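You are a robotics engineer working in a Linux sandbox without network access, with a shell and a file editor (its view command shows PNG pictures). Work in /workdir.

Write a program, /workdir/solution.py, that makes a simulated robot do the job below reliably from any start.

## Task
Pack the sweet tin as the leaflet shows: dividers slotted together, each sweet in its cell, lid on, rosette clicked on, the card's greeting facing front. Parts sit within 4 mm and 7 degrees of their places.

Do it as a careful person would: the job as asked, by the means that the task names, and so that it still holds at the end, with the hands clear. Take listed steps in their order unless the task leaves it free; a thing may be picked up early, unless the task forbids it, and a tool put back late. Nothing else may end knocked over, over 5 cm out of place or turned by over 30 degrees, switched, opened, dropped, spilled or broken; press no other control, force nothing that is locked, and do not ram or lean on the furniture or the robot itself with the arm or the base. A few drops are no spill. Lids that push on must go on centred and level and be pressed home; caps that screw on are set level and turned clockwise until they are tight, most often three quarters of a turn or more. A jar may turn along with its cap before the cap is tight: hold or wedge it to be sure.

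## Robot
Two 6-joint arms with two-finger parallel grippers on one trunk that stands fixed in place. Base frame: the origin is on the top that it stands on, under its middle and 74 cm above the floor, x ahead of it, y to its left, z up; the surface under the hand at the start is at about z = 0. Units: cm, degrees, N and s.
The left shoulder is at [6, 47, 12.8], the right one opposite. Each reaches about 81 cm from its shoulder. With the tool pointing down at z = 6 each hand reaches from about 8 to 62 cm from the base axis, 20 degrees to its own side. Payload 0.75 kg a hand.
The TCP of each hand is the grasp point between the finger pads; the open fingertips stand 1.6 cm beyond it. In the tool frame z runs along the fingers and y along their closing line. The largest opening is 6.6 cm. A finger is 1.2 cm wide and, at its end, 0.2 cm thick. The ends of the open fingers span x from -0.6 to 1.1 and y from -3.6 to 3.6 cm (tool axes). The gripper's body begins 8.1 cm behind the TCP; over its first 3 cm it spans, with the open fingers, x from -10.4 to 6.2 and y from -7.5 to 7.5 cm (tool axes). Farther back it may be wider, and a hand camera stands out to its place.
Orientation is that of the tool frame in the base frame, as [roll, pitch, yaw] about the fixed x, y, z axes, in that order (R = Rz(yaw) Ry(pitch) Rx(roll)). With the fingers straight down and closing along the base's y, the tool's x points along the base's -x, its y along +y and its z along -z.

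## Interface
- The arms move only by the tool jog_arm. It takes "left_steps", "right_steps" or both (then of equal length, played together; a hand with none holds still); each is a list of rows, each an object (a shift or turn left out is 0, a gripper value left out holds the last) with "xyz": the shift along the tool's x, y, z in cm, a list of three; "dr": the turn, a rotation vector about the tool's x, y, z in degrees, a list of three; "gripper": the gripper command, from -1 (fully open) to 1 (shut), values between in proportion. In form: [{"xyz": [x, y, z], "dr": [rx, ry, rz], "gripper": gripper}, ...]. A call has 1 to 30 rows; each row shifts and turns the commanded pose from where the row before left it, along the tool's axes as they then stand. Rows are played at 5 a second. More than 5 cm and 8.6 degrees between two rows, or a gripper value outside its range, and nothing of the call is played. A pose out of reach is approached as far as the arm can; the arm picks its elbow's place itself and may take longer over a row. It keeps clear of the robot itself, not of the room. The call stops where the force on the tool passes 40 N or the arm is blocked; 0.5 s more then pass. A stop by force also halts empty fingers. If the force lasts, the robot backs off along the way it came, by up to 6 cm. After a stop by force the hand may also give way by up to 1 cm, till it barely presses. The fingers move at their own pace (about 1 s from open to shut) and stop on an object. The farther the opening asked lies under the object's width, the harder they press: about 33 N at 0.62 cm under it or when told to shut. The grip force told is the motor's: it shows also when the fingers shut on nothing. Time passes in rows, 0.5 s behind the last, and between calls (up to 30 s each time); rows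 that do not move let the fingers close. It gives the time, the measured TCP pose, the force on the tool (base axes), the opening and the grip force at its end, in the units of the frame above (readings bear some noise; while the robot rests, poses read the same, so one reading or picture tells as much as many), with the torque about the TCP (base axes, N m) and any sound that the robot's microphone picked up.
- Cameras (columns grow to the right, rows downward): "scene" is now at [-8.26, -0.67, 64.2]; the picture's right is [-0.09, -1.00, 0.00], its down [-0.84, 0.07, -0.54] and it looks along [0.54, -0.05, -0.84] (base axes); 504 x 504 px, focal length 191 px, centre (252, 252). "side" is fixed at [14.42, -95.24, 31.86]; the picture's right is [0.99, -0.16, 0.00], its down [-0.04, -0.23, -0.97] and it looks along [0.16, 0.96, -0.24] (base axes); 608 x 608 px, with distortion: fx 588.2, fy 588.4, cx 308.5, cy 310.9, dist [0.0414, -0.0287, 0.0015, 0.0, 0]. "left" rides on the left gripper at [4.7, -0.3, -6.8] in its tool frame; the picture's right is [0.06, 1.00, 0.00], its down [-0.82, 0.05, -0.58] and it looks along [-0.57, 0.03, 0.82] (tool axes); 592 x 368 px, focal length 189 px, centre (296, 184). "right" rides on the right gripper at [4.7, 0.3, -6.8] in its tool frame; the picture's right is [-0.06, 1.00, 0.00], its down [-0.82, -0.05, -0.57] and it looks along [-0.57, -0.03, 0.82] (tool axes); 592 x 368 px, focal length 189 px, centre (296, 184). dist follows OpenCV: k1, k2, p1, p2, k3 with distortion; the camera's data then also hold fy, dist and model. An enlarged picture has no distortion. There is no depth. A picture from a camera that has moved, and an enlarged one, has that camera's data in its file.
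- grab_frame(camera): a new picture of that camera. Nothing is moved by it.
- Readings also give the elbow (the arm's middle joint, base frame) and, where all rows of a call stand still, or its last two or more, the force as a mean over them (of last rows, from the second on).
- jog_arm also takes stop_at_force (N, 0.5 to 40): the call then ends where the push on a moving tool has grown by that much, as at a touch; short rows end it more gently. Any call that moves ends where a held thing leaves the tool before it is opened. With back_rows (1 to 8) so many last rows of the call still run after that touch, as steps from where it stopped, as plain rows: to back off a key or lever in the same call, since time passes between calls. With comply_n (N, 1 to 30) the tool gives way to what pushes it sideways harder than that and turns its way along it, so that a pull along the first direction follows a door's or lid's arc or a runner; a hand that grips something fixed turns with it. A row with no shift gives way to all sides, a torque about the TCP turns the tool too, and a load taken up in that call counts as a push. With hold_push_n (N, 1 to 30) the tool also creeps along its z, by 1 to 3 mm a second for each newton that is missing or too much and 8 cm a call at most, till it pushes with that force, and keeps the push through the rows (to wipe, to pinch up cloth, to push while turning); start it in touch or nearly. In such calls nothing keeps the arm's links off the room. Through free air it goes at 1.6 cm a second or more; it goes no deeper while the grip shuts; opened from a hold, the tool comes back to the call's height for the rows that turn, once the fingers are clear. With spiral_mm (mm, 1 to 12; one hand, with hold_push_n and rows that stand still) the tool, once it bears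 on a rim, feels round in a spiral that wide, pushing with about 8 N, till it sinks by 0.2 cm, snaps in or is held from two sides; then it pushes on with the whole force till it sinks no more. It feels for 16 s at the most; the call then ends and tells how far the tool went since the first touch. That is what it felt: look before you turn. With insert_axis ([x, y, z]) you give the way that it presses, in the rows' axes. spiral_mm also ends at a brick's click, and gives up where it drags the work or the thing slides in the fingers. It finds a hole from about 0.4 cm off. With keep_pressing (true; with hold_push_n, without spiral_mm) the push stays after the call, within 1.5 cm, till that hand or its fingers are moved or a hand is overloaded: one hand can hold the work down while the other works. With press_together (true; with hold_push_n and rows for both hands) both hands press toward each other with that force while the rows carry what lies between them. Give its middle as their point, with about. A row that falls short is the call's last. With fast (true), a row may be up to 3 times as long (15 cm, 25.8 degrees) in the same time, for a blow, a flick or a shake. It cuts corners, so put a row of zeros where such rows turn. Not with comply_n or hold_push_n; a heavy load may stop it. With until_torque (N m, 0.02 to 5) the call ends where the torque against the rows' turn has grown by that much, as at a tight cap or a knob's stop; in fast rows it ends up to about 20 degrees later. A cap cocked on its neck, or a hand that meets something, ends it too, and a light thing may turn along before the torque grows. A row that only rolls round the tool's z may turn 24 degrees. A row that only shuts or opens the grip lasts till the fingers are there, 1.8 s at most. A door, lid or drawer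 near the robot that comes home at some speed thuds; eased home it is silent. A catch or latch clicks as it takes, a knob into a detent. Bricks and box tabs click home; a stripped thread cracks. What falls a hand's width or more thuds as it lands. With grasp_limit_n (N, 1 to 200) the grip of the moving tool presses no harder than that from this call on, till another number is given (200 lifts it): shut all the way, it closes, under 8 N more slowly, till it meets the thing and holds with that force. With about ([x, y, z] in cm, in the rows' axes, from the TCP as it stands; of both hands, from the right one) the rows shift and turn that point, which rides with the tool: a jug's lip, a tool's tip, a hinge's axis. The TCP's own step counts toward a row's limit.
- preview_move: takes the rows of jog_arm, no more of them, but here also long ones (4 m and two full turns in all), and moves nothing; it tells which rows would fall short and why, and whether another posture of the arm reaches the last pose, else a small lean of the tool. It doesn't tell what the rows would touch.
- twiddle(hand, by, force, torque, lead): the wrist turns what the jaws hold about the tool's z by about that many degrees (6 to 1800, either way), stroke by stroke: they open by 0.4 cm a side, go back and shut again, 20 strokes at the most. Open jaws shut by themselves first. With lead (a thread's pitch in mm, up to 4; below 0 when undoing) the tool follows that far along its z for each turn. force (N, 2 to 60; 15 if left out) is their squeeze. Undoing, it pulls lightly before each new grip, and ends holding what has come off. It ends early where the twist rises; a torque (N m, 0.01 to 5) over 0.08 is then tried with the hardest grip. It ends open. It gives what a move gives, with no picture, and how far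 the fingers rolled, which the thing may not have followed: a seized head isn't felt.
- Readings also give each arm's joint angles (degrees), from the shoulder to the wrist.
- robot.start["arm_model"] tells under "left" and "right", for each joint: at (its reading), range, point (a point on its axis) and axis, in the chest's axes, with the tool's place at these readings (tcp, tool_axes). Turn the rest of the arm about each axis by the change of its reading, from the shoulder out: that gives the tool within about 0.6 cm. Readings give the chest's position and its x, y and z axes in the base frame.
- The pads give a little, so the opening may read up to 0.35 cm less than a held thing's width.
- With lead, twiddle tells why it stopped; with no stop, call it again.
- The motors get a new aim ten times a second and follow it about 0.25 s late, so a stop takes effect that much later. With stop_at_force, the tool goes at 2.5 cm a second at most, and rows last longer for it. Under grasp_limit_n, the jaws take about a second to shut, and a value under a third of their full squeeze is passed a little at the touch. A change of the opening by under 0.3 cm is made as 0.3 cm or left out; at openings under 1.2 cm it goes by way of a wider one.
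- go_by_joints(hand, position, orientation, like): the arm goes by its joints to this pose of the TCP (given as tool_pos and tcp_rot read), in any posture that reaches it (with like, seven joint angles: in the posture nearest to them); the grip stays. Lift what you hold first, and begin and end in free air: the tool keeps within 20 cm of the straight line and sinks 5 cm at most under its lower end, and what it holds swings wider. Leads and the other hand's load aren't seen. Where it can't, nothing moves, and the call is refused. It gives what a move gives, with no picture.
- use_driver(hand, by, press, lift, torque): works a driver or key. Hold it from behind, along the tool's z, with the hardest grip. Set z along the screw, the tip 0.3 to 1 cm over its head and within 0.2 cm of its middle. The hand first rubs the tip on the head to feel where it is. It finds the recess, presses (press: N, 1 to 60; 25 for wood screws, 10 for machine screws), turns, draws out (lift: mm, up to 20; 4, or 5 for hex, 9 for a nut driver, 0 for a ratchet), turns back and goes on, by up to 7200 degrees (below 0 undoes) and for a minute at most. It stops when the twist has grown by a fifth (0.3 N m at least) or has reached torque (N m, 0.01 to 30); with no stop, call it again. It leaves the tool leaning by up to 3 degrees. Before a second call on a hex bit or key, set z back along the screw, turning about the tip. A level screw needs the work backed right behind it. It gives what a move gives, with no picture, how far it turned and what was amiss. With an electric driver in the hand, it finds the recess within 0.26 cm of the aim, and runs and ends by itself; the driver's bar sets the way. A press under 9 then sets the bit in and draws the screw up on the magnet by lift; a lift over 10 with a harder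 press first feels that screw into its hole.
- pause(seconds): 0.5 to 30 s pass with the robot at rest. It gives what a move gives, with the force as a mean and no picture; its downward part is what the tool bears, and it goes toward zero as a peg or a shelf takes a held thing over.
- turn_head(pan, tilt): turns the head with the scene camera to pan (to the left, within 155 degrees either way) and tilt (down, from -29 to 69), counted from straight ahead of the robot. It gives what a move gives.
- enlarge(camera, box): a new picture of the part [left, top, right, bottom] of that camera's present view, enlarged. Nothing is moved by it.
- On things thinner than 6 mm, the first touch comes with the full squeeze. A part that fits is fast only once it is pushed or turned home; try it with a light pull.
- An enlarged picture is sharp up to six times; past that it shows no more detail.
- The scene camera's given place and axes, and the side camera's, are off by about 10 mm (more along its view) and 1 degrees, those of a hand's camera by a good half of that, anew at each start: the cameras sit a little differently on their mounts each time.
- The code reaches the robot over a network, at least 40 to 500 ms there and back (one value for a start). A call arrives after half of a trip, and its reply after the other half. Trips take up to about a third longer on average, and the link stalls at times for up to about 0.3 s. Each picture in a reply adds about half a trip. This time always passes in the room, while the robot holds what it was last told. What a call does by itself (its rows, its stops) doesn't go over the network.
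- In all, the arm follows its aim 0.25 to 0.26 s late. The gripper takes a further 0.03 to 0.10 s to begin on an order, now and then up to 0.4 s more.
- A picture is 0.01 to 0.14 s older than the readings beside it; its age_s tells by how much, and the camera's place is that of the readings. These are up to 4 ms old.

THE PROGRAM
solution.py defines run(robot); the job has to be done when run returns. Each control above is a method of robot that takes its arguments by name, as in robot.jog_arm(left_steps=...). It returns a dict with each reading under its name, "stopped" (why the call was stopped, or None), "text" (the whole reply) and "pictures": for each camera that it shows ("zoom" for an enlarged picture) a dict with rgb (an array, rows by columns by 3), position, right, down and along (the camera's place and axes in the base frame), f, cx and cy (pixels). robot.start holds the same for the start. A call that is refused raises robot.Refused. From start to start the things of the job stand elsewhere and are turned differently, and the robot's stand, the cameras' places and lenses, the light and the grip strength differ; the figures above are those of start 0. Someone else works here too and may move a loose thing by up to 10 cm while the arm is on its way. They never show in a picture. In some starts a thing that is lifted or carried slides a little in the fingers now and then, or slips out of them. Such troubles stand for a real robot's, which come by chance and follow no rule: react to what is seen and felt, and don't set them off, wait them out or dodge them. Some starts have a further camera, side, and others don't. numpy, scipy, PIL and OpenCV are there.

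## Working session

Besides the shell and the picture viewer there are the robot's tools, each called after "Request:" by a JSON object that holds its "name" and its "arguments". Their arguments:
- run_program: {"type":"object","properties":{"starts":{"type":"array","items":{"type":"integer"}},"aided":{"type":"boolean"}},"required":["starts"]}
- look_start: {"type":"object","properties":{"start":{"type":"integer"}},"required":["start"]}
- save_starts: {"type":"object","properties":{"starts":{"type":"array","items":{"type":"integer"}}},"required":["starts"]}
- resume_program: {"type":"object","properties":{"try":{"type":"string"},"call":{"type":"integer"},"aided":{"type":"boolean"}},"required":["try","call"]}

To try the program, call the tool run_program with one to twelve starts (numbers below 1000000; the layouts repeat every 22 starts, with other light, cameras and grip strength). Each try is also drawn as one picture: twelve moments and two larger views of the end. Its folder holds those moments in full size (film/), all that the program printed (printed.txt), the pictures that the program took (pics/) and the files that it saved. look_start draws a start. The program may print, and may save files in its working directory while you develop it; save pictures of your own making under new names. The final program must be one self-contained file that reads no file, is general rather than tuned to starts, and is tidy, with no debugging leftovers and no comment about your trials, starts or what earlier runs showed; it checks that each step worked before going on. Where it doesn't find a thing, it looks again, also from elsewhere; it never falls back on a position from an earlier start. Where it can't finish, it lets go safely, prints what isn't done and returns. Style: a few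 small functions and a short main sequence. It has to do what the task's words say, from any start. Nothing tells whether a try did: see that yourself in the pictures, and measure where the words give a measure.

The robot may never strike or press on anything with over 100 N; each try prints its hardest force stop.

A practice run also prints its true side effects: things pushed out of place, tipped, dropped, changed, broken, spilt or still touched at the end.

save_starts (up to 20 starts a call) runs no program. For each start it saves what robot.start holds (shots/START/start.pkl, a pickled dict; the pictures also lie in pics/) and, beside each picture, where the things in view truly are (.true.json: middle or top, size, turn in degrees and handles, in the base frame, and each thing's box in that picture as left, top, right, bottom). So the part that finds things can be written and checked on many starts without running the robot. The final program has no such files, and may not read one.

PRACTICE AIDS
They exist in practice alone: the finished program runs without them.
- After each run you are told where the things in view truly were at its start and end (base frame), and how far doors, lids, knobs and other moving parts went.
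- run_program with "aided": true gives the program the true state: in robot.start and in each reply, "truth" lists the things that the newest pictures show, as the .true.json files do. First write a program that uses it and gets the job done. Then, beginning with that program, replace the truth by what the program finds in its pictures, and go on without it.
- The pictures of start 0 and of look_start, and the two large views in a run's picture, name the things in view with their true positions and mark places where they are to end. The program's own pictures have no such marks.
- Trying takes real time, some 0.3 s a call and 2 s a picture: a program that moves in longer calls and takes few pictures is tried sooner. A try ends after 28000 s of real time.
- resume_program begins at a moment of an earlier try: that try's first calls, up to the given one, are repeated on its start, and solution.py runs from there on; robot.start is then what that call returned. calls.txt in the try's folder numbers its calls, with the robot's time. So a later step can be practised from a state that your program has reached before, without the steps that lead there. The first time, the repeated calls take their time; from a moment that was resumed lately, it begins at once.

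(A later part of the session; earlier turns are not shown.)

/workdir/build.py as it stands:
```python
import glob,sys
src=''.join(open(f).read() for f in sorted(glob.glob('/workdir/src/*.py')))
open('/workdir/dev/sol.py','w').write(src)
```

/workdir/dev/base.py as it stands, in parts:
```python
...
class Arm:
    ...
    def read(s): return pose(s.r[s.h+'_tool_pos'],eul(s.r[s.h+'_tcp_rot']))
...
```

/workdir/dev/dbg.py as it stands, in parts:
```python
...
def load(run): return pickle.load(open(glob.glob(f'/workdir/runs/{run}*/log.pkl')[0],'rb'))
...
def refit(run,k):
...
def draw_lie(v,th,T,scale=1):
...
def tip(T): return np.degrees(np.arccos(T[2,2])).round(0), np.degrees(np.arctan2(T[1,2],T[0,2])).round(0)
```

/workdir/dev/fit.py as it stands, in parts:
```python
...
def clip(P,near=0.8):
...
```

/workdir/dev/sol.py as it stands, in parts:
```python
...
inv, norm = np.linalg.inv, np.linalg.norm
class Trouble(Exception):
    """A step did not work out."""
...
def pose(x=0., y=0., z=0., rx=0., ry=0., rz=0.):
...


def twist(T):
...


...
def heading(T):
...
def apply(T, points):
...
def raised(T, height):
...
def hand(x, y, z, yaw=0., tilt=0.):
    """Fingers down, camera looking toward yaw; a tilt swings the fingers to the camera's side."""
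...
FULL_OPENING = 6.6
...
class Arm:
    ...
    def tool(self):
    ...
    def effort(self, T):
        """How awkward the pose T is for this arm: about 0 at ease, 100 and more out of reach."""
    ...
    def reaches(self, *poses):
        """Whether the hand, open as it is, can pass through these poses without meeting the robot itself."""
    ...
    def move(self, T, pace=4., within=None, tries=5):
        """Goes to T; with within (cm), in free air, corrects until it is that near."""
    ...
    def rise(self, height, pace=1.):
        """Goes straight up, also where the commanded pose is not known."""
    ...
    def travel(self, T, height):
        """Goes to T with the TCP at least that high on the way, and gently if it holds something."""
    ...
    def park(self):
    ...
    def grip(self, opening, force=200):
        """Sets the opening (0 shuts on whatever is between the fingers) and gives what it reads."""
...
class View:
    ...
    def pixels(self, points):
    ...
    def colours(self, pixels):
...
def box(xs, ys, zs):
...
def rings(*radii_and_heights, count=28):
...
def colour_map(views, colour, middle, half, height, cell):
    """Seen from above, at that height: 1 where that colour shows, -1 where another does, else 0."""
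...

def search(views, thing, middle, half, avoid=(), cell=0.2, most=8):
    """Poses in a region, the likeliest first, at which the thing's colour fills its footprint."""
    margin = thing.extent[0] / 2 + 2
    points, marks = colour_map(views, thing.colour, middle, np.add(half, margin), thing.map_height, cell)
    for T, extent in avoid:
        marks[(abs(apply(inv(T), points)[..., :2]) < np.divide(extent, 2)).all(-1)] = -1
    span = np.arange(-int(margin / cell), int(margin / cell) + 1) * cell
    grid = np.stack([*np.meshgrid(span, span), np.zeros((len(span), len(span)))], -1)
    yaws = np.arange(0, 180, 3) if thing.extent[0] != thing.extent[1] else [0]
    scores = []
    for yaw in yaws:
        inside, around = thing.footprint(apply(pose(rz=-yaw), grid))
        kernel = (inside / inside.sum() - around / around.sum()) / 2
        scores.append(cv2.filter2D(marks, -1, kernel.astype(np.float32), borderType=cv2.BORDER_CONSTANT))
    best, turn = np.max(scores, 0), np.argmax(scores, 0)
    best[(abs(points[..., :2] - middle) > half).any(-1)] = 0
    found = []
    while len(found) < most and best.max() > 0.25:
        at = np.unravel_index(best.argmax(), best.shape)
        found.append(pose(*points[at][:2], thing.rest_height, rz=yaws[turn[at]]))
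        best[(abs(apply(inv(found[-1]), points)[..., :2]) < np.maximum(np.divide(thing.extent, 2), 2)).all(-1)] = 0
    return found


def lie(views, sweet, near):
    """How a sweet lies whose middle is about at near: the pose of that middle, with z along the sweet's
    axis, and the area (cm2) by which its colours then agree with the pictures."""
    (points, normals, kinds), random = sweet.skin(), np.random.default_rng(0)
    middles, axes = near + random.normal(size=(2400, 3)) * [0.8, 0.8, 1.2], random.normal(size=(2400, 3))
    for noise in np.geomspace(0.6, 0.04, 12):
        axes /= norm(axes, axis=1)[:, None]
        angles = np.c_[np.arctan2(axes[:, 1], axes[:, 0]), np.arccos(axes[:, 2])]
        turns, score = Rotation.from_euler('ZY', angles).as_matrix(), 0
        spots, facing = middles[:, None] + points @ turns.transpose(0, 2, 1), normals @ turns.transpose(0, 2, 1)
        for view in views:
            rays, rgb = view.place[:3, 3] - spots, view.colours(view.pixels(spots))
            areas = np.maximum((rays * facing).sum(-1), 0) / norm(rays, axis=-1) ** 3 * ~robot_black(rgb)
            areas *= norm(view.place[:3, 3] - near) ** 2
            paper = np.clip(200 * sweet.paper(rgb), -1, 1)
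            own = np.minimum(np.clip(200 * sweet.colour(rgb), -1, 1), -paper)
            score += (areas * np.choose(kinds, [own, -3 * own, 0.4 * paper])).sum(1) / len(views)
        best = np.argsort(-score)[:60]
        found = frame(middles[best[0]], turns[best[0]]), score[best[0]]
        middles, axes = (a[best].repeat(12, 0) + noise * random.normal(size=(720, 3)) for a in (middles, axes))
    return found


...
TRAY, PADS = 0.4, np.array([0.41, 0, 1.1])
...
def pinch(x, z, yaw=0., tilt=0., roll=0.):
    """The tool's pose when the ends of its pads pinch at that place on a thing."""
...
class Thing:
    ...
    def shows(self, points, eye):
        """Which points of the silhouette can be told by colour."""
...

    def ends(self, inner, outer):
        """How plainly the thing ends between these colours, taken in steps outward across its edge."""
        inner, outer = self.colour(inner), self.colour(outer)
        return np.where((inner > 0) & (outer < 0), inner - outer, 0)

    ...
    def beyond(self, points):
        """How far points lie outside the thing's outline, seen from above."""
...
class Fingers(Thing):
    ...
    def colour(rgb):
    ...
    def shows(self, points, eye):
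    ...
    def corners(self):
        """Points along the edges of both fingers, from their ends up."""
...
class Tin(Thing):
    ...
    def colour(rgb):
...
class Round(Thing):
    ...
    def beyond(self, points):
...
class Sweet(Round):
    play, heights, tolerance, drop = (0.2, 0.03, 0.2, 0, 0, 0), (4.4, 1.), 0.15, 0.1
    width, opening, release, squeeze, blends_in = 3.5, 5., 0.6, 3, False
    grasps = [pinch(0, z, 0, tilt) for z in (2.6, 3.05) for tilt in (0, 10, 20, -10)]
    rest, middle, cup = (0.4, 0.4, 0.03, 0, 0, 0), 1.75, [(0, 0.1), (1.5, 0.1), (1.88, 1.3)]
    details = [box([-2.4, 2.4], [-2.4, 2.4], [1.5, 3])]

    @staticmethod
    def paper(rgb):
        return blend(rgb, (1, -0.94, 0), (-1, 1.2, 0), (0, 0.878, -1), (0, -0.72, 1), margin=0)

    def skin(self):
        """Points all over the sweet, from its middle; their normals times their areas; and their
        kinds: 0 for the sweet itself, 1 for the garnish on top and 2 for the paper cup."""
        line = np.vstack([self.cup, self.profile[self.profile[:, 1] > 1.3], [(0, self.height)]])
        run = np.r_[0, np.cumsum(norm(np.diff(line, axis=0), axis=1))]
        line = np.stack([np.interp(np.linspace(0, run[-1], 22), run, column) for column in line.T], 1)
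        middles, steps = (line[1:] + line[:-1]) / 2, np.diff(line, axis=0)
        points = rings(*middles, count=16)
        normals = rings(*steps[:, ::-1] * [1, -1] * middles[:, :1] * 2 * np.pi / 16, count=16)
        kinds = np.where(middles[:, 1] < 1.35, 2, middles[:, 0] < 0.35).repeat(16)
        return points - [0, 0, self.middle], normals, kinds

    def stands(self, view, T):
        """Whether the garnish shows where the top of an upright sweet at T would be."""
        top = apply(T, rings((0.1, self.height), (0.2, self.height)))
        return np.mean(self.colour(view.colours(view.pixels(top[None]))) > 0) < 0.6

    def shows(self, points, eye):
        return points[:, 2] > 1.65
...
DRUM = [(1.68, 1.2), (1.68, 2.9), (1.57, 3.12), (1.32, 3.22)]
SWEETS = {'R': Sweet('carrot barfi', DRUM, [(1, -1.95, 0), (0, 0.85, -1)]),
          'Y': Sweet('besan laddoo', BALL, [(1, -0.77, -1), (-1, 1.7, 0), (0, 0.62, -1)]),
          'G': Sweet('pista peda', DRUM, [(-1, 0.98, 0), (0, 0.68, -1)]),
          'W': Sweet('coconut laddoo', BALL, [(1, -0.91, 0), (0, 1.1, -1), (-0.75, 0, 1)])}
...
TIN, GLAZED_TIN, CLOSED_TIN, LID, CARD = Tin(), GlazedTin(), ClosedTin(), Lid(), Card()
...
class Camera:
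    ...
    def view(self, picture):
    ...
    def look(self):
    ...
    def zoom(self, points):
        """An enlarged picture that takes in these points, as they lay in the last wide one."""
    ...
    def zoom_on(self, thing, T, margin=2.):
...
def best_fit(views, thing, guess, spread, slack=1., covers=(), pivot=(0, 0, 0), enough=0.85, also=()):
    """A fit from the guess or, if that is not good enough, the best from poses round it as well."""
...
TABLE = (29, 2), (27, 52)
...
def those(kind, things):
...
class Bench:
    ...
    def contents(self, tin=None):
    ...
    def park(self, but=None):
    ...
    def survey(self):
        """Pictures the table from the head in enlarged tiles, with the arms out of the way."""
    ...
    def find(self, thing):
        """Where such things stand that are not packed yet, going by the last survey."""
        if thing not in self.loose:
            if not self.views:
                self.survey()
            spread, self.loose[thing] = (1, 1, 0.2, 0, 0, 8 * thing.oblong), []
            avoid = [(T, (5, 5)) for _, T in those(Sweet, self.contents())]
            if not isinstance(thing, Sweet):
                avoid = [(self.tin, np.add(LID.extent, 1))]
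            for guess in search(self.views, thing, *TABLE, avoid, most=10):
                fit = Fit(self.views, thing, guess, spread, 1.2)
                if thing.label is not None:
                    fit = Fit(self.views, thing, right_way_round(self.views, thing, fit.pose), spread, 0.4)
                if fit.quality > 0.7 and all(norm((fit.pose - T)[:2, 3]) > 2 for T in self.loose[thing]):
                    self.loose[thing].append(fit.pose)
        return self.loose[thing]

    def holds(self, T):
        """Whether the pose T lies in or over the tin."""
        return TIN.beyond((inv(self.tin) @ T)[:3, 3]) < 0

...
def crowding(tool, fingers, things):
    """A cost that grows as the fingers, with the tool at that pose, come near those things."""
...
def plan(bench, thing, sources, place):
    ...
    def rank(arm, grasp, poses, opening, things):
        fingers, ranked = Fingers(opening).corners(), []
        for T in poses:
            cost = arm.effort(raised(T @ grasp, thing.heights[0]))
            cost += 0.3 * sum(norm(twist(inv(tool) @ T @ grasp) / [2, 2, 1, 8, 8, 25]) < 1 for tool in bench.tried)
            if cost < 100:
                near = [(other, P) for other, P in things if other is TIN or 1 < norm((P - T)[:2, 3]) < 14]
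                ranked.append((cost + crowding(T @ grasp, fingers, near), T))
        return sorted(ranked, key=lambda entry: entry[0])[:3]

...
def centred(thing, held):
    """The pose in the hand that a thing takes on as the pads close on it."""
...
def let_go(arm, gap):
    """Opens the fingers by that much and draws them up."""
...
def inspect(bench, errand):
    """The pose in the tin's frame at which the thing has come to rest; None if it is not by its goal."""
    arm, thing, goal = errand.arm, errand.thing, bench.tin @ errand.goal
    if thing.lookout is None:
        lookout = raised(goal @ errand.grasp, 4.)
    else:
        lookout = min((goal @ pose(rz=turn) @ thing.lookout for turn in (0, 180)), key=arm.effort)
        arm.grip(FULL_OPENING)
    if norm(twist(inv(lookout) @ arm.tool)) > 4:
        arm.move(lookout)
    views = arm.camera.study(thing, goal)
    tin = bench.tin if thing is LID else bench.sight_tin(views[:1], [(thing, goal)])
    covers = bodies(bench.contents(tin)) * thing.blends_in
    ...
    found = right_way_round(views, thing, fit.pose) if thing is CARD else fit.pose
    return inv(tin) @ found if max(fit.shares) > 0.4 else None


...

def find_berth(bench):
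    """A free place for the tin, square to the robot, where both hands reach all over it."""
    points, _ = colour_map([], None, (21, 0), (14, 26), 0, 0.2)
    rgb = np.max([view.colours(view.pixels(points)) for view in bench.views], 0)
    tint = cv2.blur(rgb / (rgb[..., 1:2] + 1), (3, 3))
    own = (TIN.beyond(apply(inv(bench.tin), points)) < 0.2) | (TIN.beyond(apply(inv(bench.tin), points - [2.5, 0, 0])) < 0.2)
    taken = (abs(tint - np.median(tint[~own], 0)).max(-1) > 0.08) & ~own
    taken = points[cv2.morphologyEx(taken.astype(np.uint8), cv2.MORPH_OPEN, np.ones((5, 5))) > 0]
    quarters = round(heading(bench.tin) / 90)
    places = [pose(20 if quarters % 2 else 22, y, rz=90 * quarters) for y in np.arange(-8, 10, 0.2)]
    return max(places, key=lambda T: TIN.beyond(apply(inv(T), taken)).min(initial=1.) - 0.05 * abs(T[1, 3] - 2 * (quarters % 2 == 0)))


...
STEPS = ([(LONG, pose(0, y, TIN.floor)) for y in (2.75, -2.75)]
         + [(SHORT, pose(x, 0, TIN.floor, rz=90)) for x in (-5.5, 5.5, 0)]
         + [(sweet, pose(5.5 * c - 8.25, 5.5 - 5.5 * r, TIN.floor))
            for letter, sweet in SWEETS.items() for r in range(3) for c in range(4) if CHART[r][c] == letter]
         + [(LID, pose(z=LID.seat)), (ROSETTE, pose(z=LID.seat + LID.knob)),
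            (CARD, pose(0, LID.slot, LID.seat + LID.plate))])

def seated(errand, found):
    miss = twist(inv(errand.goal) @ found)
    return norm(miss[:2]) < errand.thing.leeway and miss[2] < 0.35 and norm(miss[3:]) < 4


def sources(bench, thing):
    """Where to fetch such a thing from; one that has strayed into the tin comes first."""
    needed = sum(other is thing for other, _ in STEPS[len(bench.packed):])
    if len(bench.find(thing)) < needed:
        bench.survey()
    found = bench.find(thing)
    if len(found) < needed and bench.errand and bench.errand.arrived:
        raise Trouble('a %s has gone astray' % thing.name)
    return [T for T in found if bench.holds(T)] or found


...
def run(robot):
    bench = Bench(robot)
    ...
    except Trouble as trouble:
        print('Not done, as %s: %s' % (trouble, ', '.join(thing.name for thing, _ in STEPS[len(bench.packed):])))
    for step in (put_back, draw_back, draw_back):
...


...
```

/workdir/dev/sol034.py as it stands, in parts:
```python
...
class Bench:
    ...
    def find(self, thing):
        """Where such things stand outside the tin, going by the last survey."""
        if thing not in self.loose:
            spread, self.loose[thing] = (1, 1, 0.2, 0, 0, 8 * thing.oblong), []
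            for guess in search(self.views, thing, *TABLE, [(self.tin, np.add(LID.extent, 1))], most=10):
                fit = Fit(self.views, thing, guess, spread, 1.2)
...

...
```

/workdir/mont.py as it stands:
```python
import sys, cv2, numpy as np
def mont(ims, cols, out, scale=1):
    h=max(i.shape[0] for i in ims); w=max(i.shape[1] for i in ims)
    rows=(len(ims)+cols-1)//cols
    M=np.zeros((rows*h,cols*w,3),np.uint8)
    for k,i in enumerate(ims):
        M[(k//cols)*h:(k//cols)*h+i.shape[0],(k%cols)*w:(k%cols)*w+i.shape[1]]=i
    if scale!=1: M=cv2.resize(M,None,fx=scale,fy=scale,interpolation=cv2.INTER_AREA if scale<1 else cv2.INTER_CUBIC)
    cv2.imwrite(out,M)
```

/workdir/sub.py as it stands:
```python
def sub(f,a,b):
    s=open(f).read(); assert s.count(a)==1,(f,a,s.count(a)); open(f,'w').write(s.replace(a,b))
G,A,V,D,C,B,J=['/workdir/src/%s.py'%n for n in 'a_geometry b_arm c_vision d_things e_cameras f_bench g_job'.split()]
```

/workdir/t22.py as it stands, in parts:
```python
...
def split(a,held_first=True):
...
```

View /workdir/v/a.png

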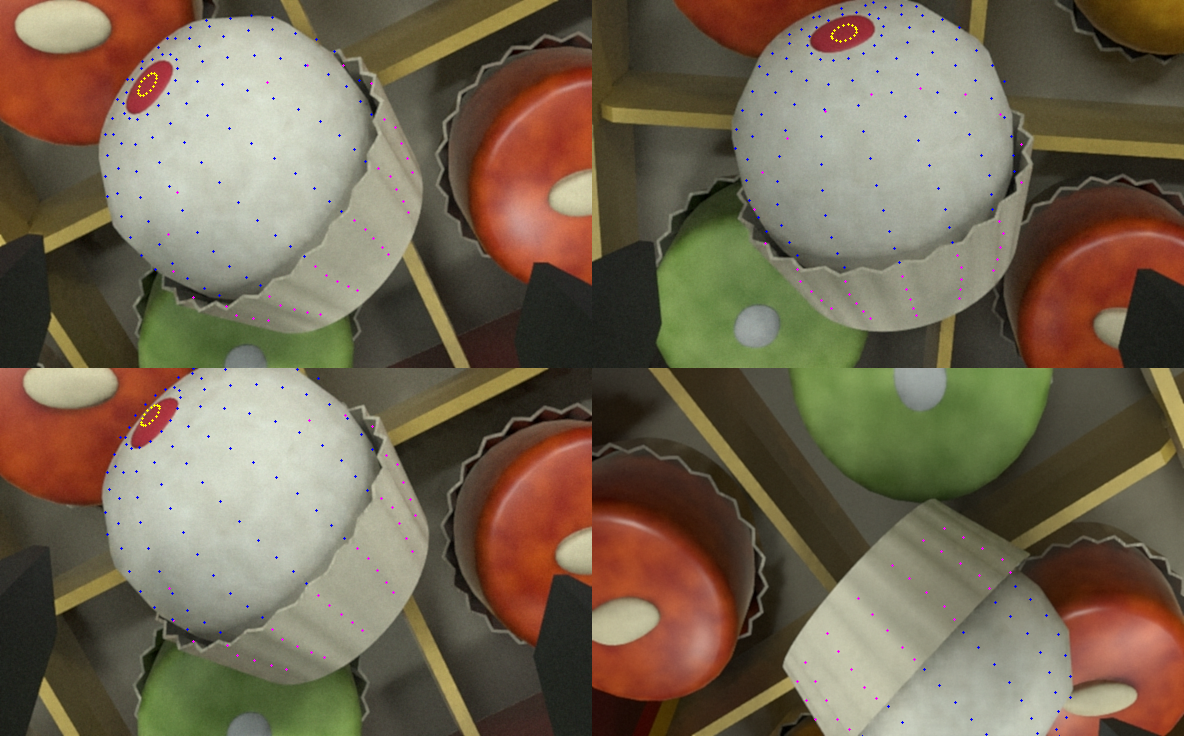

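```bash
cd /workdir && cat > /tmp/t.py <<'E'
import sys,time,re; sys.path.insert(0,'dev')
from dbg import *
from multiprocessing import Pool
jobs=[]
for run in ('035_start22','035_start35','035_start40','036_start25','036_start1'):
    L=open(f'runs/{run}/printed.txt').read().split('\n')
    for i,l in enumerate(L):
        m=re.match(r'  #(\d+) (carrot barfi|besan laddoo|pista peda|coconut laddoo) q',l)
        if m and L[i-1].startswith('plan'): jobs.append((run,int(m[1]),'take'))
        if m and L[i+1].startswith('inspect'): jobs.append((run,int(m[1]),'insp'))
def f(j):
    run,k,w=j; a=refit(run,k); ft=best_fit(*a); c=apply(ft.pose,[0,0,1.75])
    T,s=lie(a[0][:1],a[1],apply(a[2],[0,0,1.75]))
    return w,a[1].name,run,k,tip(T)[0],s,*(T[:3,3]-c),a[1].stands(a[0][0],ft.pose)
with Pool(2) as p: R=p.map(f,jobs)
pickle.dump(R,open('/tmp/R.pkl','wb'))
for w in ('take','insp'):
    for n in ('carrot barfi','besan laddoo','pista peda','coconut laddoo'):
        X=np.array([r[4:] for r in R if r[0]==w and r[1]==n],float)
        print(w,n,len(X),'tips',np.sort(X[:,0]).astype(int),'score',X[:,1].min().round(1),X[:,1].max().round(1),'dz',X[:,4].mean().round(2),X[:,4].std().round(2),'xy',norm(X[:,2:4],axis=1).max().round(2),X[:,5].mean())
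E
time python /tmp/t.py
```

```text
take carrot barfi 22 tips [ 3  3  4  4  5  7  8  9  9 13 14 15 15 15 17 17 18 19 20 20 21 21] score 5.0 9.2 dz -0.59 0.29 xy 0.71 1.0
take besan laddoo 16 tips [1 1 1 2 2 2 2 3 3 5 5 5 5 6 6 7] score 8.9 9.6 dz -0.25 0.1 xy 0.14 1.0
take pista peda 15 tips [ 1  2  2  2  2  3  3  3  4  4  4  5  5  6 10] score 10.8 11.8 dz -0.23 0.25 xy 0.31 1.0
take coconut laddoo 19 tips [ 1  2  2  2  2  3  3  3  4  4  4  5  5  6  6  7  8 13 76] score 5.8 10.9 dz 0.74 0.47 xy 0.62 1.0
insp carrot barfi 16 tips [  3   8  10  11  12  12  17  17  17  18  19  22  25  27  30 170] score 4.9 6.5 dz -0.28 0.66 xy 4.57 1.0
insp besan laddoo 15 tips [ 1  2  2  3  3  4  5  5  6  6  7  9 57 60 64] score 9.5 10.1 dz 0.66 0.68 xy 0.61 1.0
insp pista peda 15 tips [ 3  4  5  5  6  6  6  6  6  7  7  7  7  8 11] score 11.1 11.6 dz 0.26 0.14 xy 0.18 1.0
insp coconut laddoo 15 tips [ 5  5  6  6 60 62 64 66 68 68 69 73 74 77 78] score 7.4 11.0 dz 1.94 1.18 xy 0.8 1.0
real	1m56.898s
user	3m40.801s
sys	0m7.491s
```

```bash
cd /workdir && cat > /tmp/t.py <<'E'
import sys,time,re; sys.path.insert(0,'dev')
from dbg import *
R=pickle.load(open('/tmp/R.pkl','rb'))
ims=[]
def pick(w,n,k): return sorted([r for r in R if r[0]==w and r[1]==n],key=lambda r:-r[4])[k]
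for r in [pick('take','carrot barfi',0),pick('insp','carrot barfi',1),pick('insp','besan laddoo',0),pick('insp','coconut laddoo',0),pick('take','coconut laddoo',0)]:
    a=refit(r[2],r[3]); th=a[1]; T,s=lie(a[0][:1],th,apply(a[2],[0,0,1.75])); v=a[0][0]
    c=v.pixels(apply(a[2],[0,0,1.75])).astype(int); 
    def crop(im,s): 
        im=cv2.copyMakeBorder(im,60*s,60*s,60*s,60*s,0); return im[(c[1]+10)*s:(c[1]+110)*s,(c[0]+10)*s:(c[0]+110)*s]
    m=np.zeros(v.rgb.shape,np.uint8); m[...,1]=255*(th.colour(v.rgb)>0); m[...,2]=255*(th.paper(v.rgb)>0)
    ims+=[crop(draw_lie(v,th,T,3),3),crop(cv2.resize(m,None,fx=3,fy=3,interpolation=0),3)]
mont(ims,4,'v/a.png')
E
python /tmp/t.py
```

```text
(no output)
```

View /workdir/v/a.png

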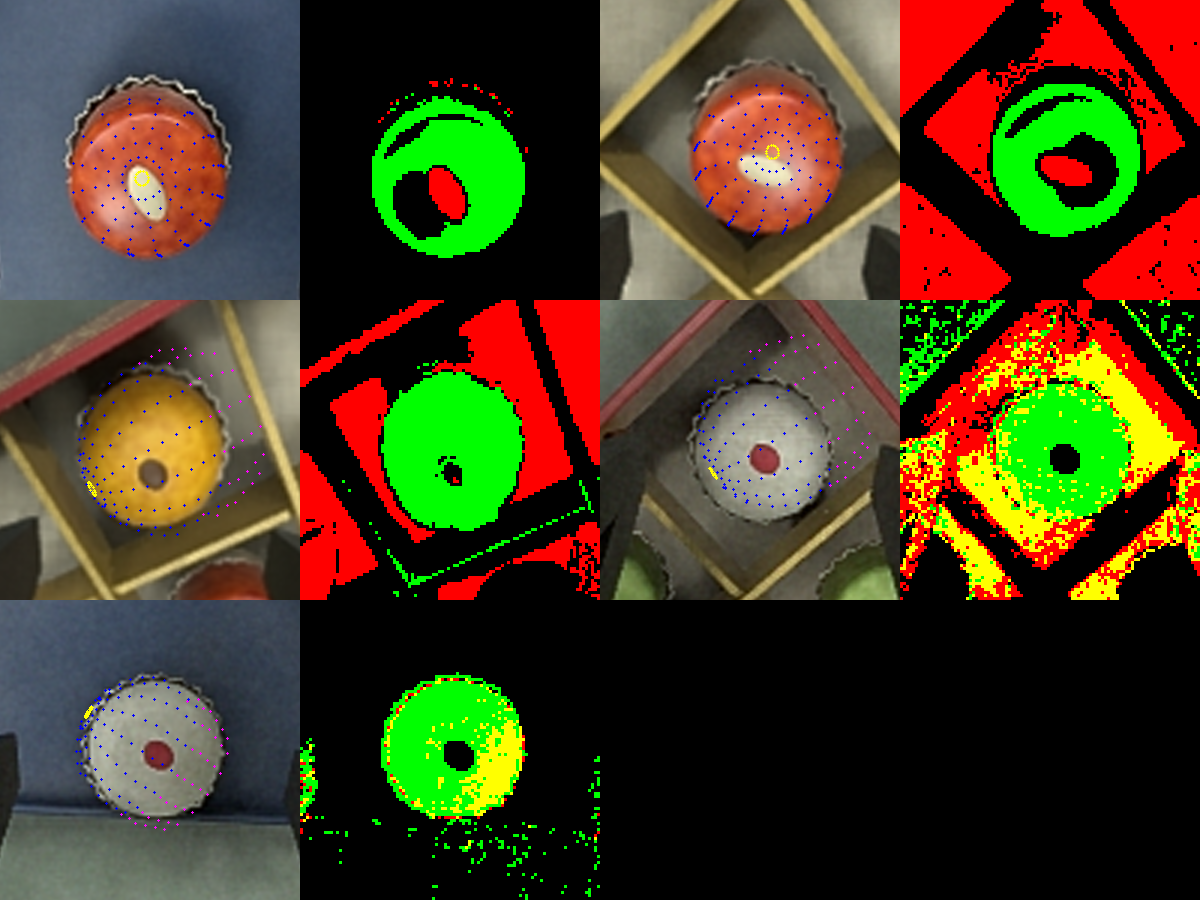

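```bash
cd /workdir && cat > /tmp/t.py <<'E'
import sys,time,re; sys.path.insert(0,'dev')
from dbg import *
R=pickle.load(open('/tmp/R.pkl','rb'))
new=np.array([(-0.09,1,-0.91),(0.36,-1,0.64),(1,-1.3,0)])
for run in sorted({r[2] for r in R}):
    H=[];D=[]
    for r in [r for r in R if r[2]==run and r[1]=='carrot barfi']:
        a=refit(r[2],r[3]); th=a[1]; f=best_fit(*a); v=a[0][1]
        P=apply(f.pose,rings((1.0,3.22),(1.3,3.2),(1.6,3.)))
        c=v.colours(v.pixels(P[None]))[0]; H.append((c[:,1]-c[:,2])/(c[:,0]-c[:,2]))
        old=th.mixes; th.mixes=new; g=best_fit(*a); th.mixes=old
        D.append([f.quality,g.quality,*twist(inv(f.pose)@g.pose)[:3]])
    D=np.array(D); print(run,np.percentile(np.concatenate(H),[2,10,50,90,98]),D.mean(0),abs(D[:,2:]).max(0),D[:,:2].min(0))
E
python /tmp/t.py
```

```text
035_start22 [0.14 0.17 0.22 0.28 0.3 ] [ 0.97  0.95 -0.    0.    0.  ] [0.01 0.   0.02] [0.94 0.93]
035_start35 [0.15 0.18 0.23 0.29 0.3 ] [ 0.98  0.97  0.    0.   -0.  ] [0.   0.   0.01] [0.97 0.96]
035_start40 [0.15 0.17 0.23 0.28 0.3 ] [ 0.97  0.95 -0.   -0.    0.  ] [0.   0.   0.01] [0.93 0.91]
036_start1 [0.14 0.16 0.22 0.28 0.3 ] [ 0.98  0.96 -0.   -0.    0.  ] [0.01 0.   0.01] [0.96 0.93]
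036_start25 [0.15 0.18 0.23 0.29 0.31] [ 0.97  0.95 -0.    0.    0.  ] [0. 0. 0.] [0.95 0.91]
```

```bash
cd /workdir && cat > /tmp/e.py <<'E'
import sys; sys.path.insert(0,'/workdir')
from sub import *
sub(D,"[(1, -1.95, 0), (0, 0.85, -1)]","[(-0.09, 1, -0.91), (0.36, -1, 0.64), (1, -1.3, 0)]")
sub(V,"""            paper = np.clip(200 * sweet.paper(rgb), -1, 1)
            own = np.minimum(np.clip(200 * sweet.colour(rgb), -1, 1), -paper)
            score += (areas * np.choose(kinds, [own, -3 * own, 0.4 * paper])).sum(1) / len(views)
""","""            paper = np.clip(100 * sweet.paper(rgb), -1, 1)
            own = np.clip(400 * sweet.colour(rgb), -1, 1)
            agreement = [np.minimum(own, 0.5 - paper), -4 * own, np.minimum(paper, 0.15)]
            score += (areas * np.choose(kinds, agreement)).sum(1) / len(views)
""")
sub(D,"(1.5, 0.1), (1.88, 1.3)]","(1.52, 0.1), (1.88, 1.4)]")
sub(D,"self.profile[:, 1] > 1.3]","self.profile[:, 1] > 1.4]")
sub(D,"middles[:, 1] < 1.35","middles[:, 1] < 1.45")
sub(D,'''        """Whether the garnish shows where the top of an upright sweet at T would be."""
        top = apply(T, rings((0.1, self.height), (0.2, self.height)))
        return np.mean(self.colour(view.colours(view.pixels(top[None]))) > 0) < 0.6
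''','''        """Whether the garnish shows on top of the sweet at T, with the sweet's own colour round it."""
        top = apply(T, rings((0.15, self.height), (1., self.height - 0.2))).reshape(2, -1, 3)
        garnish, around = np.mean(self.colour(view.colours(view.pixels(top))) > 0, 1)
        return garnish < 0.6 and around > 0.8
''')
E
python /tmp/e.py && python build.py && cat > /tmp/t.py <<'E'
import sys,time,re; sys.path.insert(0,'dev')
from dbg import *
from multiprocessing import Pool
R=pickle.load(open('/tmp/R.pkl','rb'))
def f(r):
    w,_,run,k=r[:4]; a=refit(run,k); th=a[1]; ft=best_fit(*a); c=apply(ft.pose,[0,0,1.75])
    T,s=lie(a[0][:1],a[1],apply(a[2],[0,0,1.75]))
    top = apply(ft.pose, rings((0.15, th.height), (1., th.height - 0.2))).reshape(2, -1, 3); v=a[0][1]
    return w,a[1].name,run,k,tip(T)[0],s,*(T[:3,3]-c),*np.mean(th.colour(v.colours(v.pixels(top))) > 0, 1)
with Pool(2) as p: R=p.map(f,R)
pickle.dump(R,open('/tmp/R.pkl','wb'))
for w in ('take','insp'):
    for n in ('carrot barfi','besan laddoo','pista peda','coconut laddoo'):
        X=np.array([r[4:] for r in R if r[0]==w and r[1]==n],float)
        print(w,n,len(X),'tips',np.sort(X[:,0]).astype(int)[-8:],'score',X[:,1].min().round(1),X[:,1].max().round(1),'dz',X[:,4].mean().round(2),X[:,4].std().round(2),'xy',norm(X[:,2:4],axis=1).max().round(2),'garn',X[:,5].max().round(2),'around',X[:,6].min().round(2))
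A=[refit('036_start0',k) for k in (401,465,497,529,571)]; th=A[0][1]
W=[a[0][0] for a in A]
for S in ([0],[1],[4],[0,4],[0,1,4]):
    T,s=lie([W[i] for i in S],th,np.array([23.3,3,3.5])); print(S,T[:3,3],tip(T),round(s,2))
E
time python /tmp/t.py
```

```text
take carrot barfi 22 tips [10 10 11 11 14 15 15 17] score 9.6 11.4 dz 0.0 0.16 xy 0.35 garn 0.0 around 0.96
take besan laddoo 16 tips [4 4 4 4 5 5 5 6] score 9.5 10.3 dz -0.95 0.17 xy 0.54 garn 0.39 around 1.0
take pista peda 15 tips [3 4 4 4 4 5 6 6] score 11.1 12.1 dz -0.13 0.23 xy 0.26 garn 0.0 around 1.0
take coconut laddoo 19 tips [2 3 3 3 3 4 4 5] score 8.7 12.2 dz 0.49 0.21 xy 0.28 garn 0.0 around 1.0
insp carrot barfi 16 tips [ 8  9 13 16 16 17 17 21] score 9.8 11.1 dz 0.17 0.26 xy 0.38 garn 0.0 around 0.93
insp besan laddoo 15 tips [ 8  8  8  8  8  9  9 12] score 9.9 10.5 dz -0.38 0.17 xy 0.32 garn 0.14 around 1.0
insp pista peda 15 tips [ 7  8  8  9  9 10 11 12] score 11.4 11.9 dz 0.39 0.22 xy 0.24 garn 0.0 around 1.0
insp coconut laddoo 15 tips [ 4  5  5  9 10 11 13 14] score 8.3 11.7 dz 1.08 0.86 xy 0.54 garn 0.0 around 1.0
[0] [22.29  2.8   5.11] (np.float64(63.0), np.float64(-165.0)) 11.94
[1] [22.21  2.86  5.49] (np.float64(66.0), np.float64(-160.0)) 13.06
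[4] [22.61  2.98  5.32] (np.float64(32.0), np.float64(138.0)) 7.62
[0, 4] [22.32  2.84  4.94] (np.float64(64.0), np.float64(-167.0)) 9.24
[0, 1, 4] [22.25  2.87  5.15] (np.float64(59.0), np.float64(-165.0)) 10.28
real	2m4.294s
user	3m45.249s
sys	0m7.270s
```

```bash
cd /workdir && python - <<'E'
import cv2
im=cv2.imread('start0/pics/000_side.png'); print(im.shape)
cv2.imwrite('v/a.png',cv2.resize(im[40:400,200:560],None,fx=2.2,fy=2.2,interpolation=cv2.INTER_CUBIC))
E
```

```text
(608, 608, 3)
```

View /workdir/v/a.png

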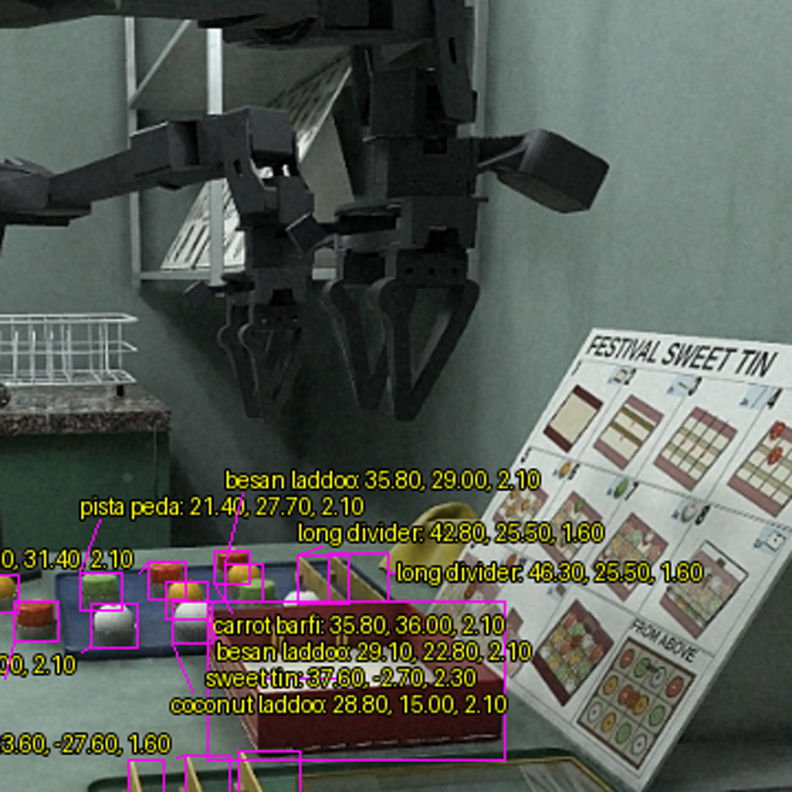

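```bash
cd /workdir && cat > /tmp/t.py <<'E'
import sys,time,re; sys.path.insert(0,'dev')
from dbg import *
for run in ('035_start22','035_start35','036_start25','036_start1','036_start0','036_start40'):
    log=load(run); print(run); n=0
    for i,(k,a,r,_) in enumerate(log):
        if k=='jog_arm' and a.get('grasp_limit_n')==3:
            s='left' if 'left_steps' in a else 'right'; seq=[]
            for k2,a2,r2,_ in log[i:i+40]:
                if k2=='jog_arm' and s+'_steps' in a2:
                    if a2.get('grasp_limit_n')==200: break
                    seq.append('%.1f/%.2f%s'%(r2[s+'_finger_force'],r2[s+'_grip_width'],'!' if r2['stopped'] else ''))
                    if r2['stopped']: break
            n+=1
            if n<3 or '!' in seq[-1]: print('  ',' '.join(seq[:7]), seq[-1])
E
python /tmp/t.py
```

```text
035_start22
   4.3/3.50 4.3/3.50 4.1/3.50 4.3/3.50 4.7/3.50 4.1/3.50 3.8/3.50 3.9/3.50
   3.8/3.53 4.1/3.53 4.6/3.53 4.4/3.53 4.3/3.53 4.5/3.53 4.3/3.53 4.7/3.53
035_start35
   2.5/3.53 3.1/3.53 2.0/3.53 2.4/3.53 2.6/3.53 2.9/3.53 2.3/3.53 2.8/3.49
   3.9/3.53 3.9/3.53 3.3/3.53 3.1/3.53 3.7/3.53 4.1/3.53 3.6/3.53 4.2/3.53
036_start25
   3.8/3.64 3.9/3.64 3.2/3.64 3.8/3.64 3.6/3.64 4.1/3.64 3.5/3.64 3.8/3.64
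   3.6/3.69 3.2/3.69 4.2/3.69 3.6/3.69 4.0/3.69 3.7/3.69 3.5/3.69 4.0/3.69
   2.2/3.83 2.8/3.69 0.1/1.85! 0.1/1.85!
036_start1
   2.8/3.63 3.9/3.63 3.4/3.63 3.5/3.63 2.8/3.63 2.9/3.63 3.7/3.63 3.7/3.63
   2.9/3.66 2.8/3.66 0.1/2.81! 0.1/2.81!
   3.5/3.66 2.7/3.66 0.0/2.07! 0.0/2.07!
036_start0
   4.1/3.66 4.2/3.66 4.0/3.66 4.3/3.66 4.0/3.66 4.2/3.66 3.9/3.66 4.7/3.66
   4.0/3.68 4.5/3.68 4.3/3.68 3.8/3.68 4.5/3.68 4.1/3.68 4.5/3.68 4.0/3.68
   3.8/3.68 4.5/3.68 0.0/2.05! 0.0/2.05!
   4.0/3.68 3.8/3.68 4.1/3.68 0.0/1.31! 0.0/1.31!
036_start40
   4.1/3.65 3.7/3.65 4.4/3.65 3.9/3.65 3.9/3.65 4.0/3.65 4.0/3.65
   4.0/3.67 3.5/3.67 3.5/3.67 3.5/3.67 4.0/3.67 3.7/3.67 4.1/3.67 3.5/3.65
   3.8/3.67 4.2/3.67 0.0/2.16! 0.0/2.16!
   3.3/3.29 0.2/0.08! 0.2/0.08!
```

```bash
cd /workdir && cp -r src src_036 && cat > /tmp/e.py <<'E'
import sys; sys.path.insert(0,'/workdir')
from sub import *
# search threshold, lie with known neighbours
sub(V,"def search(views, thing, middle, half, avoid=(), cell=0.2, most=8):","def search(views, thing, middle, half, avoid=(), cell=0.2, most=8, least=0.25):")
sub(V,"best.max() > 0.25:","best.max() > least:")
sub(V,'''def lie(views, sweet, near):
    """How a sweet lies whose middle is about at near: the pose of that middle, with z along the sweet's
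    axis, and the area (cm2) by which its colours then agree with the pictures."""''','''def lie(views, sweet, near, others=()):
    """How a sweet lies whose middle is about at near and clear of other sweets' middles: the pose of that
    middle, with z along the sweet's axis, and the area (cm2) by which its colours agree with the pictures."""''')
sub(V,"""        angles = np.c_[""","""        middles[:, 2] = np.clip(middles[:, 2], 1.4, 5.8)
        angles = np.c_[""")
sub(V,"""        turns, score = Rotation.from_euler('ZY', angles).as_matrix(), 0
""","""        turns = Rotation.from_euler('ZY', angles).as_matrix()
        score = sum(10 * np.minimum(norm(middles - other, axis=1) - 2.8, 0) for other in others)
""")
sub(B,"""            avoid = [(T, (5, 5)) for _, T in those(Sweet, self.contents())]
            if not isinstance(thing, Sweet):
                avoid = [(self.tin, np.add(LID.extent, 1))]
            for guess in search(self.views, thing, *TABLE, avoid, most=10):""","""            for guess in search(self.views, thing, *TABLE, [(self.tin, np.add(LID.extent, 1))], most=10):""")
sub(B,'''"""Where such things stand that are not packed yet, going by the last survey."""''','''"""Where such things stand outside the tin, going by the last survey."""''')
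sub(B,"""                if fit.quality > 0.7 and all(norm((fit.pose - T)[:2, 3]) > 2 for T in self.loose[thing]):
""","""                if (fit.quality > 0.7 and thing.stands(self.views, fit.pose) and not self.holds(fit.pose)
                        and all(norm((fit.pose - T)[:2, 3]) > 2 for T in self.loose[thing])):
""")
sub(D,'''    def stands(self, view, T):
        """Whether the garnish shows on top of the sweet at T, with the sweet's own colour round it."""
        top = apply(T, rings((0.15, self.height), (1., self.height - 0.2))).reshape(2, -1, 3)
        garnish, around = np.mean(self.colour(view.colours(view.pixels(top))) > 0, 1)
        return garnish < 0.6 and around > 0.8
''','''    def stands(self, views, T):
        """An upright sweet shows its garnish on top, with its own colour round it."""
        top = apply(T, rings((0.15, self.height), (1., self.height - 0.2))).reshape(2, -1, 3)
        shares = [np.mean(self.colour(view.colours(view.pixels(top))) > 0, 1) for view in views]
        return any(garnish < 0.7 and around > 0.8 for garnish, around in shares)
''')
sub(D,'''    def ends(self, inner, outer):
        """How plainly''','''    def stands(self, views, T):
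        """Whether the thing, with its silhouette at T, is upright."""
        return True

    def ends(self, inner, outer):
        """How plainly''')
sub(B,"lookout = raised(goal @ errand.grasp, 4.)","lookout = raised(goal @ errand.grasp, 5.)")
sub(B,"if max(fit.shares) > 0.4 else None","if max(fit.shares) > 0.4 and thing.stands(views, found) else None")
# free places
sub(J,'''def find_berth(bench):
    """A free place for the tin, square to the robot, where both hands reach all over it."""
    points, _ = colour_map([], None, (21, 0), (14, 26), 0, 0.2)
    rgb = np.max([view.colours(view.pixels(points)) for view in bench.views], 0)
    tint = cv2.blur(rgb / (rgb[..., 1:2] + 1), (3, 3))
    own = (TIN.beyond(apply(inv(bench.tin), points)) < 0.2) | (TIN.beyond(apply(inv(bench.tin), points - [2.5, 0, 0])) < 0.2)
    taken = (abs(tint - np.median(tint[~own], 0)).max(-1) > 0.08) & ~own
    taken = points[cv2.morphologyEx(taken.astype(np.uint8), cv2.MORPH_OPEN, np.ones((5, 5))) > 0]
    quarters = round(heading(bench.tin) / 90)
''','''def find_berth(bench):
    """A free place for the tin, square to the robot, where both hands reach all over it."""
    taken, quarters = bench.clutter(), round(heading(bench.tin) / 90)
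''')
sub(B,'''    def holds(self, T):''','''    def clutter(self):
        """The points of the table between the trays that something other than the tin covers."""
        points, _ = colour_map([], None, (25, 0), (18, 24), 0, 0.2)
        rgb = np.max([view.colours(view.pixels(points)) for view in self.views], 0)
        tint = cv2.blur(rgb / (rgb[..., 1:2] + 1), (3, 3))
        own = np.min([TIN.beyond(apply(inv(self.tin), points - [behind, 0, 0])) for behind in (0, 2.5)], 0) < 0.2
        taken = (abs(tint - np.median(tint[~own], 0)).max(-1) > 0.08) & ~own
        return points[cv2.morphologyEx(taken.astype(np.uint8), cv2.MORPH_OPEN, np.ones((5, 5))) > 0]

    def holds(self, T):''')
open('/workdir/src/fb_strays.py','w').write('''

# ---------------------------------------------------------------- sweets that have tumbled

def tipped(T):
    return np.degrees(np.arccos(np.clip(T[2, 2], -1, 1)))


def slanted_grasps(arm, middle):
    """Tool poses within the arm's reach, from all round and at any slant, that have that point between the pads."""
    poses = [pose(*middle) @ pinch(0, 0, yaw, tilt) for yaw in range(0, 360, 15) for tilt in (-35, -20, 0, 15, 28)]
    return [T for T in poses if arm.effort(T) + arm.effort(raised(T, 6)) < 100]


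def look_round(bench, arm, spot):
    """Close pictures of a spot from three sides."""
    bench.park(but=arm)
    arm.grip(FULL_OPENING)
    bearing, views = np.degrees(np.arctan2(*(spot - arm.shoulder)[1::-1])), []
    for turn in (-100, 0, 100):
        stations = [pose(*spot[:2], rz=bearing + turn) @ hand(-back, 0, 11, 0, tilt) for back, tilt in ((5, 0), (3, -15))]
        for T in filter(arm.reaches, stations):
            arm.travel(T, 11)
            arm.camera.look()
            views.append(arm.camera.zoom(spot + box([-4, 4], [-4, 4], [0])))
            break
    return views


def find_stray(bench, sweet):
    """The nearer arm and the lie of such a sweet that is neither packed nor standing free; None if none shows."""
    known = bench.find(sweet) + [T for other, T in bench.contents() if other is sweet]
    others = [apply(T, [0, 0, sweet.middle]) for T in known]
    patches = search(bench.views, sweet, *TABLE, [(T, (3.6, 3.6)) for T in known], most=6, least=0.05)
    lies = [lie([bench.scene.zoom_on(sweet, T)], sweet, apply(T, [0, 0, 2.5]), others) for T in patches]
    print('patches', [(L[:3, 3].round(1), tipped(L).round(), score.round(1)) for L, score in lies])  #D
    for L, score in sorted(lies, key=lambda entry: -entry[1])[:3]:
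        arm = min(bench.arms, key=lambda arm: norm(L[:3, 3] - arm.shoulder))
        views = look_round(bench, arm, L[:3, 3]) if score > 1.5 else []
        if views:
            L, score = lie(views, sweet, L[:3, 3], others)
            print('stray', sweet.name, len(views), L[:3, 3], tipped(L).round(), L[:3, 2], score.round(1))  #D
            if score > 4:
                return arm, L
    return None, None


def set_down_pose(arm, sweet, held, spots):
    """The tool's pose that sets a sweet, held like that, most nearly upright on one of these spots."""
    tools = [T for spot in spots for T in slanted_grasps(arm, spot)[::7]]
    return sorted(tools, key=lambda T: tipped(T @ held) / 30 + arm.effort(T))


def stand_up(bench, arm, sweet, L, spot):
    """Takes a sweet that lies at L and sets it on a free spot, as nearly upright as the wrist can turn it."""
    things = [(TIN, bench.tin), *bench.contents(), *((other, T) for other in SWEETS.values() for T in bench.loose[other])]
    fingers, options = Fingers(sweet.opening - 0.2).corners(), []
    downs = slanted_grasps(arm, spot)
    for T in slanted_grasps(arm, L[:3, 3]):
        down = min(downs, key=lambda D: tipped(D @ inv(T) @ L) / 40 + arm.effort(D))
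        cost = tipped(down @ inv(T) @ L) / 40 + abs(T[:3, 1] @ L[:3, 2]) + arm.effort(T) + bench.wariness(T)
        options += [(cost + 0.5 * up + 2 * crowding(raised(T, up), fingers, things), raised(T, up), down) for up in (0, 0.5, 1.1)]
    arm.grip(sweet.opening - 0.2)
    for cost, T, down in sorted(options, key=lambda option: option[0])[:12]:
        if arm.reaches(raised(T, 6), T, raised(T, 6), raised(down, 6), down):
            break
    else:
        raise Trouble('no hand can get at the tumbled %s' % sweet.name)
    print('stand up', round(cost, 2), twist(pose(ry=180) @ T)[3:], apply(T, PADS) - L[:3, 3], tipped(down @ inv(T) @ L).round(), spot)  #D
    bench.tried.append(T)
    arm.move(raised(T, 9.5 - T[2, 3] + 1))
    arm.move(raised(T, 3.5), 2., 0.15)
    arm.move(T, 0.7, 0.2)
    try:
        if arm.grip(0, sweet.squeeze) < 2.8:
            raise Trouble('the fingers did not close on the tumbled %s' % sweet.name)
        arm.load = centred(sweet, inv(arm.tool) @ L)
        print('took stray', arm.opening, twist(inv(T) @ arm.tool))  #D
        down = raised(down, 0.15 - apply(down @ arm.load, sweet.skin()[0])[:, 2].min())
        arm.rise(10 - arm.tool[2, 3], 1.)
        arm.move(raised(down, 10 - down[2, 3]), 2.)
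        arm.move(down, 1., 0.2)
    finally:
        let_go(arm, 1.2)


def recover(bench, sweet):
    """Looks for such a sweet that has gone astray, and stands it up if need be; False if none shows."""
    for other in SWEETS.values():
        bench.find(other)
    taken = np.vstack([bench.clutter(), apply(bench.tin, box(np.arange(-11.3, 12), np.arange(-8.5, 9), [0]))])
    arm, L = find_stray(bench, sweet)
    if L is None:
        return False
    if tipped(L) < 18 and L[2, 3] < TIN.floor + sweet.middle + 0.9:
        T = pose(*L[:2, 3], TIN.floor if bench.holds(L) else TRAY)
        bench.loose[sweet].append(T)
        return True
    spots = box([32, 35, 38], np.arange(-9, 16, 1.5), [sweet.middle])
    room = np.minimum(norm(spots[:, None, :2] - taken[:, :2], axis=-1).min(1), 7)
    stand_up(bench, arm, sweet, L, spots[np.argmax(room - 0.1 * norm(spots - arm.shoulder, axis=1))])
    bench.survey()
    return True
''')
s=open('/workdir/src/fb_strays.py').read(); i=s.index('def set_down_pose'); j=s.index('def stand_up'); open('/workdir/src/fb_strays.py','w').write(s[:i]+s[j:])
sub(B,"""            cost = arm.effort(raised(T @ grasp, thing.heights[0]))
            cost += 0.3 * sum(norm(twist(inv(tool) @ T @ grasp) / [2, 2, 1, 8, 8, 25]) < 1 for tool in bench.tried)
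""","""            cost = arm.effort(raised(T @ grasp, thing.heights[0])) + bench.wariness(T @ grasp)
""")
sub(B,'''    def holds(self, T):''','''    def wariness(self, T):
        """A cost for taking hold at the tool pose T where much the same has been tried in this step."""
        return 0.3 * sum(norm(twist(inv(tool) @ T) / [2, 2, 1, 8, 8, 25]) < 1 for tool in self.tried)

    def holds(self, T):''')
sub(J,'''    needed = sum(other is thing for other, _ in STEPS[len(bench.packed):])
    if len(bench.find(thing)) < needed:
        bench.survey()
    found = bench.find(thing)
    if len(found) < needed and bench.errand and bench.errand.arrived:
        raise Trouble('a %s has gone astray' % thing.name)
    return [T for T in found if bench.holds(T)] or found
''','''    needed = sum(other is thing for other, _ in remaining(bench))
    if len(bench.find(thing)) < needed:
        bench.survey()
    for _ in range(4):
        if len(bench.find(thing)) >= needed or not isinstance(thing, Sweet) or not recover(bench, thing):
            break
    found = bench.find(thing)
    if len(found) < needed and bench.errand and bench.errand.arrived:
        raise Trouble('a %s has gone astray' % thing.name)
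    return [T for T in found if bench.holds(T)] or found
''')
sub(J,'''def seated(errand, found):
    miss = twist(inv(errand.goal) @ found)
    return norm(miss[:2]) < errand.thing.leeway and miss[2] < 0.35 and norm(miss[3:]) < 4
''','''def remaining(bench, steps=STEPS):
    return [(thing, place) for thing, place in steps if all(norm((place - P)[:3, 3]) > 0.1 for _, P in bench.packed)]


def seated(thing, goal, found):
    miss = twist(inv(goal) @ found)
    return norm(miss[:2]) < thing.leeway and miss[2] < 0.35 and norm(miss[3:]) < 4
''')
sub(J,"seated(errand, found):","seated(thing, errand.goal, found):")
sub(J,"for thing, _ in STEPS[len(bench.packed):])))","for thing, _ in remaining(bench))))")
E
python /tmp/e.py; cat build.py; ls src
```

```text
import glob,sys
src=''.join(open(f).read() for f in sorted(glob.glob('/workdir/src/*.py')))
open('/workdir/dev/sol.py','w').write(src)
a_geometry.py
b_arm.py
c_vision.py
d_things.py
e_cameras.py
f_bench.py
fb_strays.py
g_job.py
```

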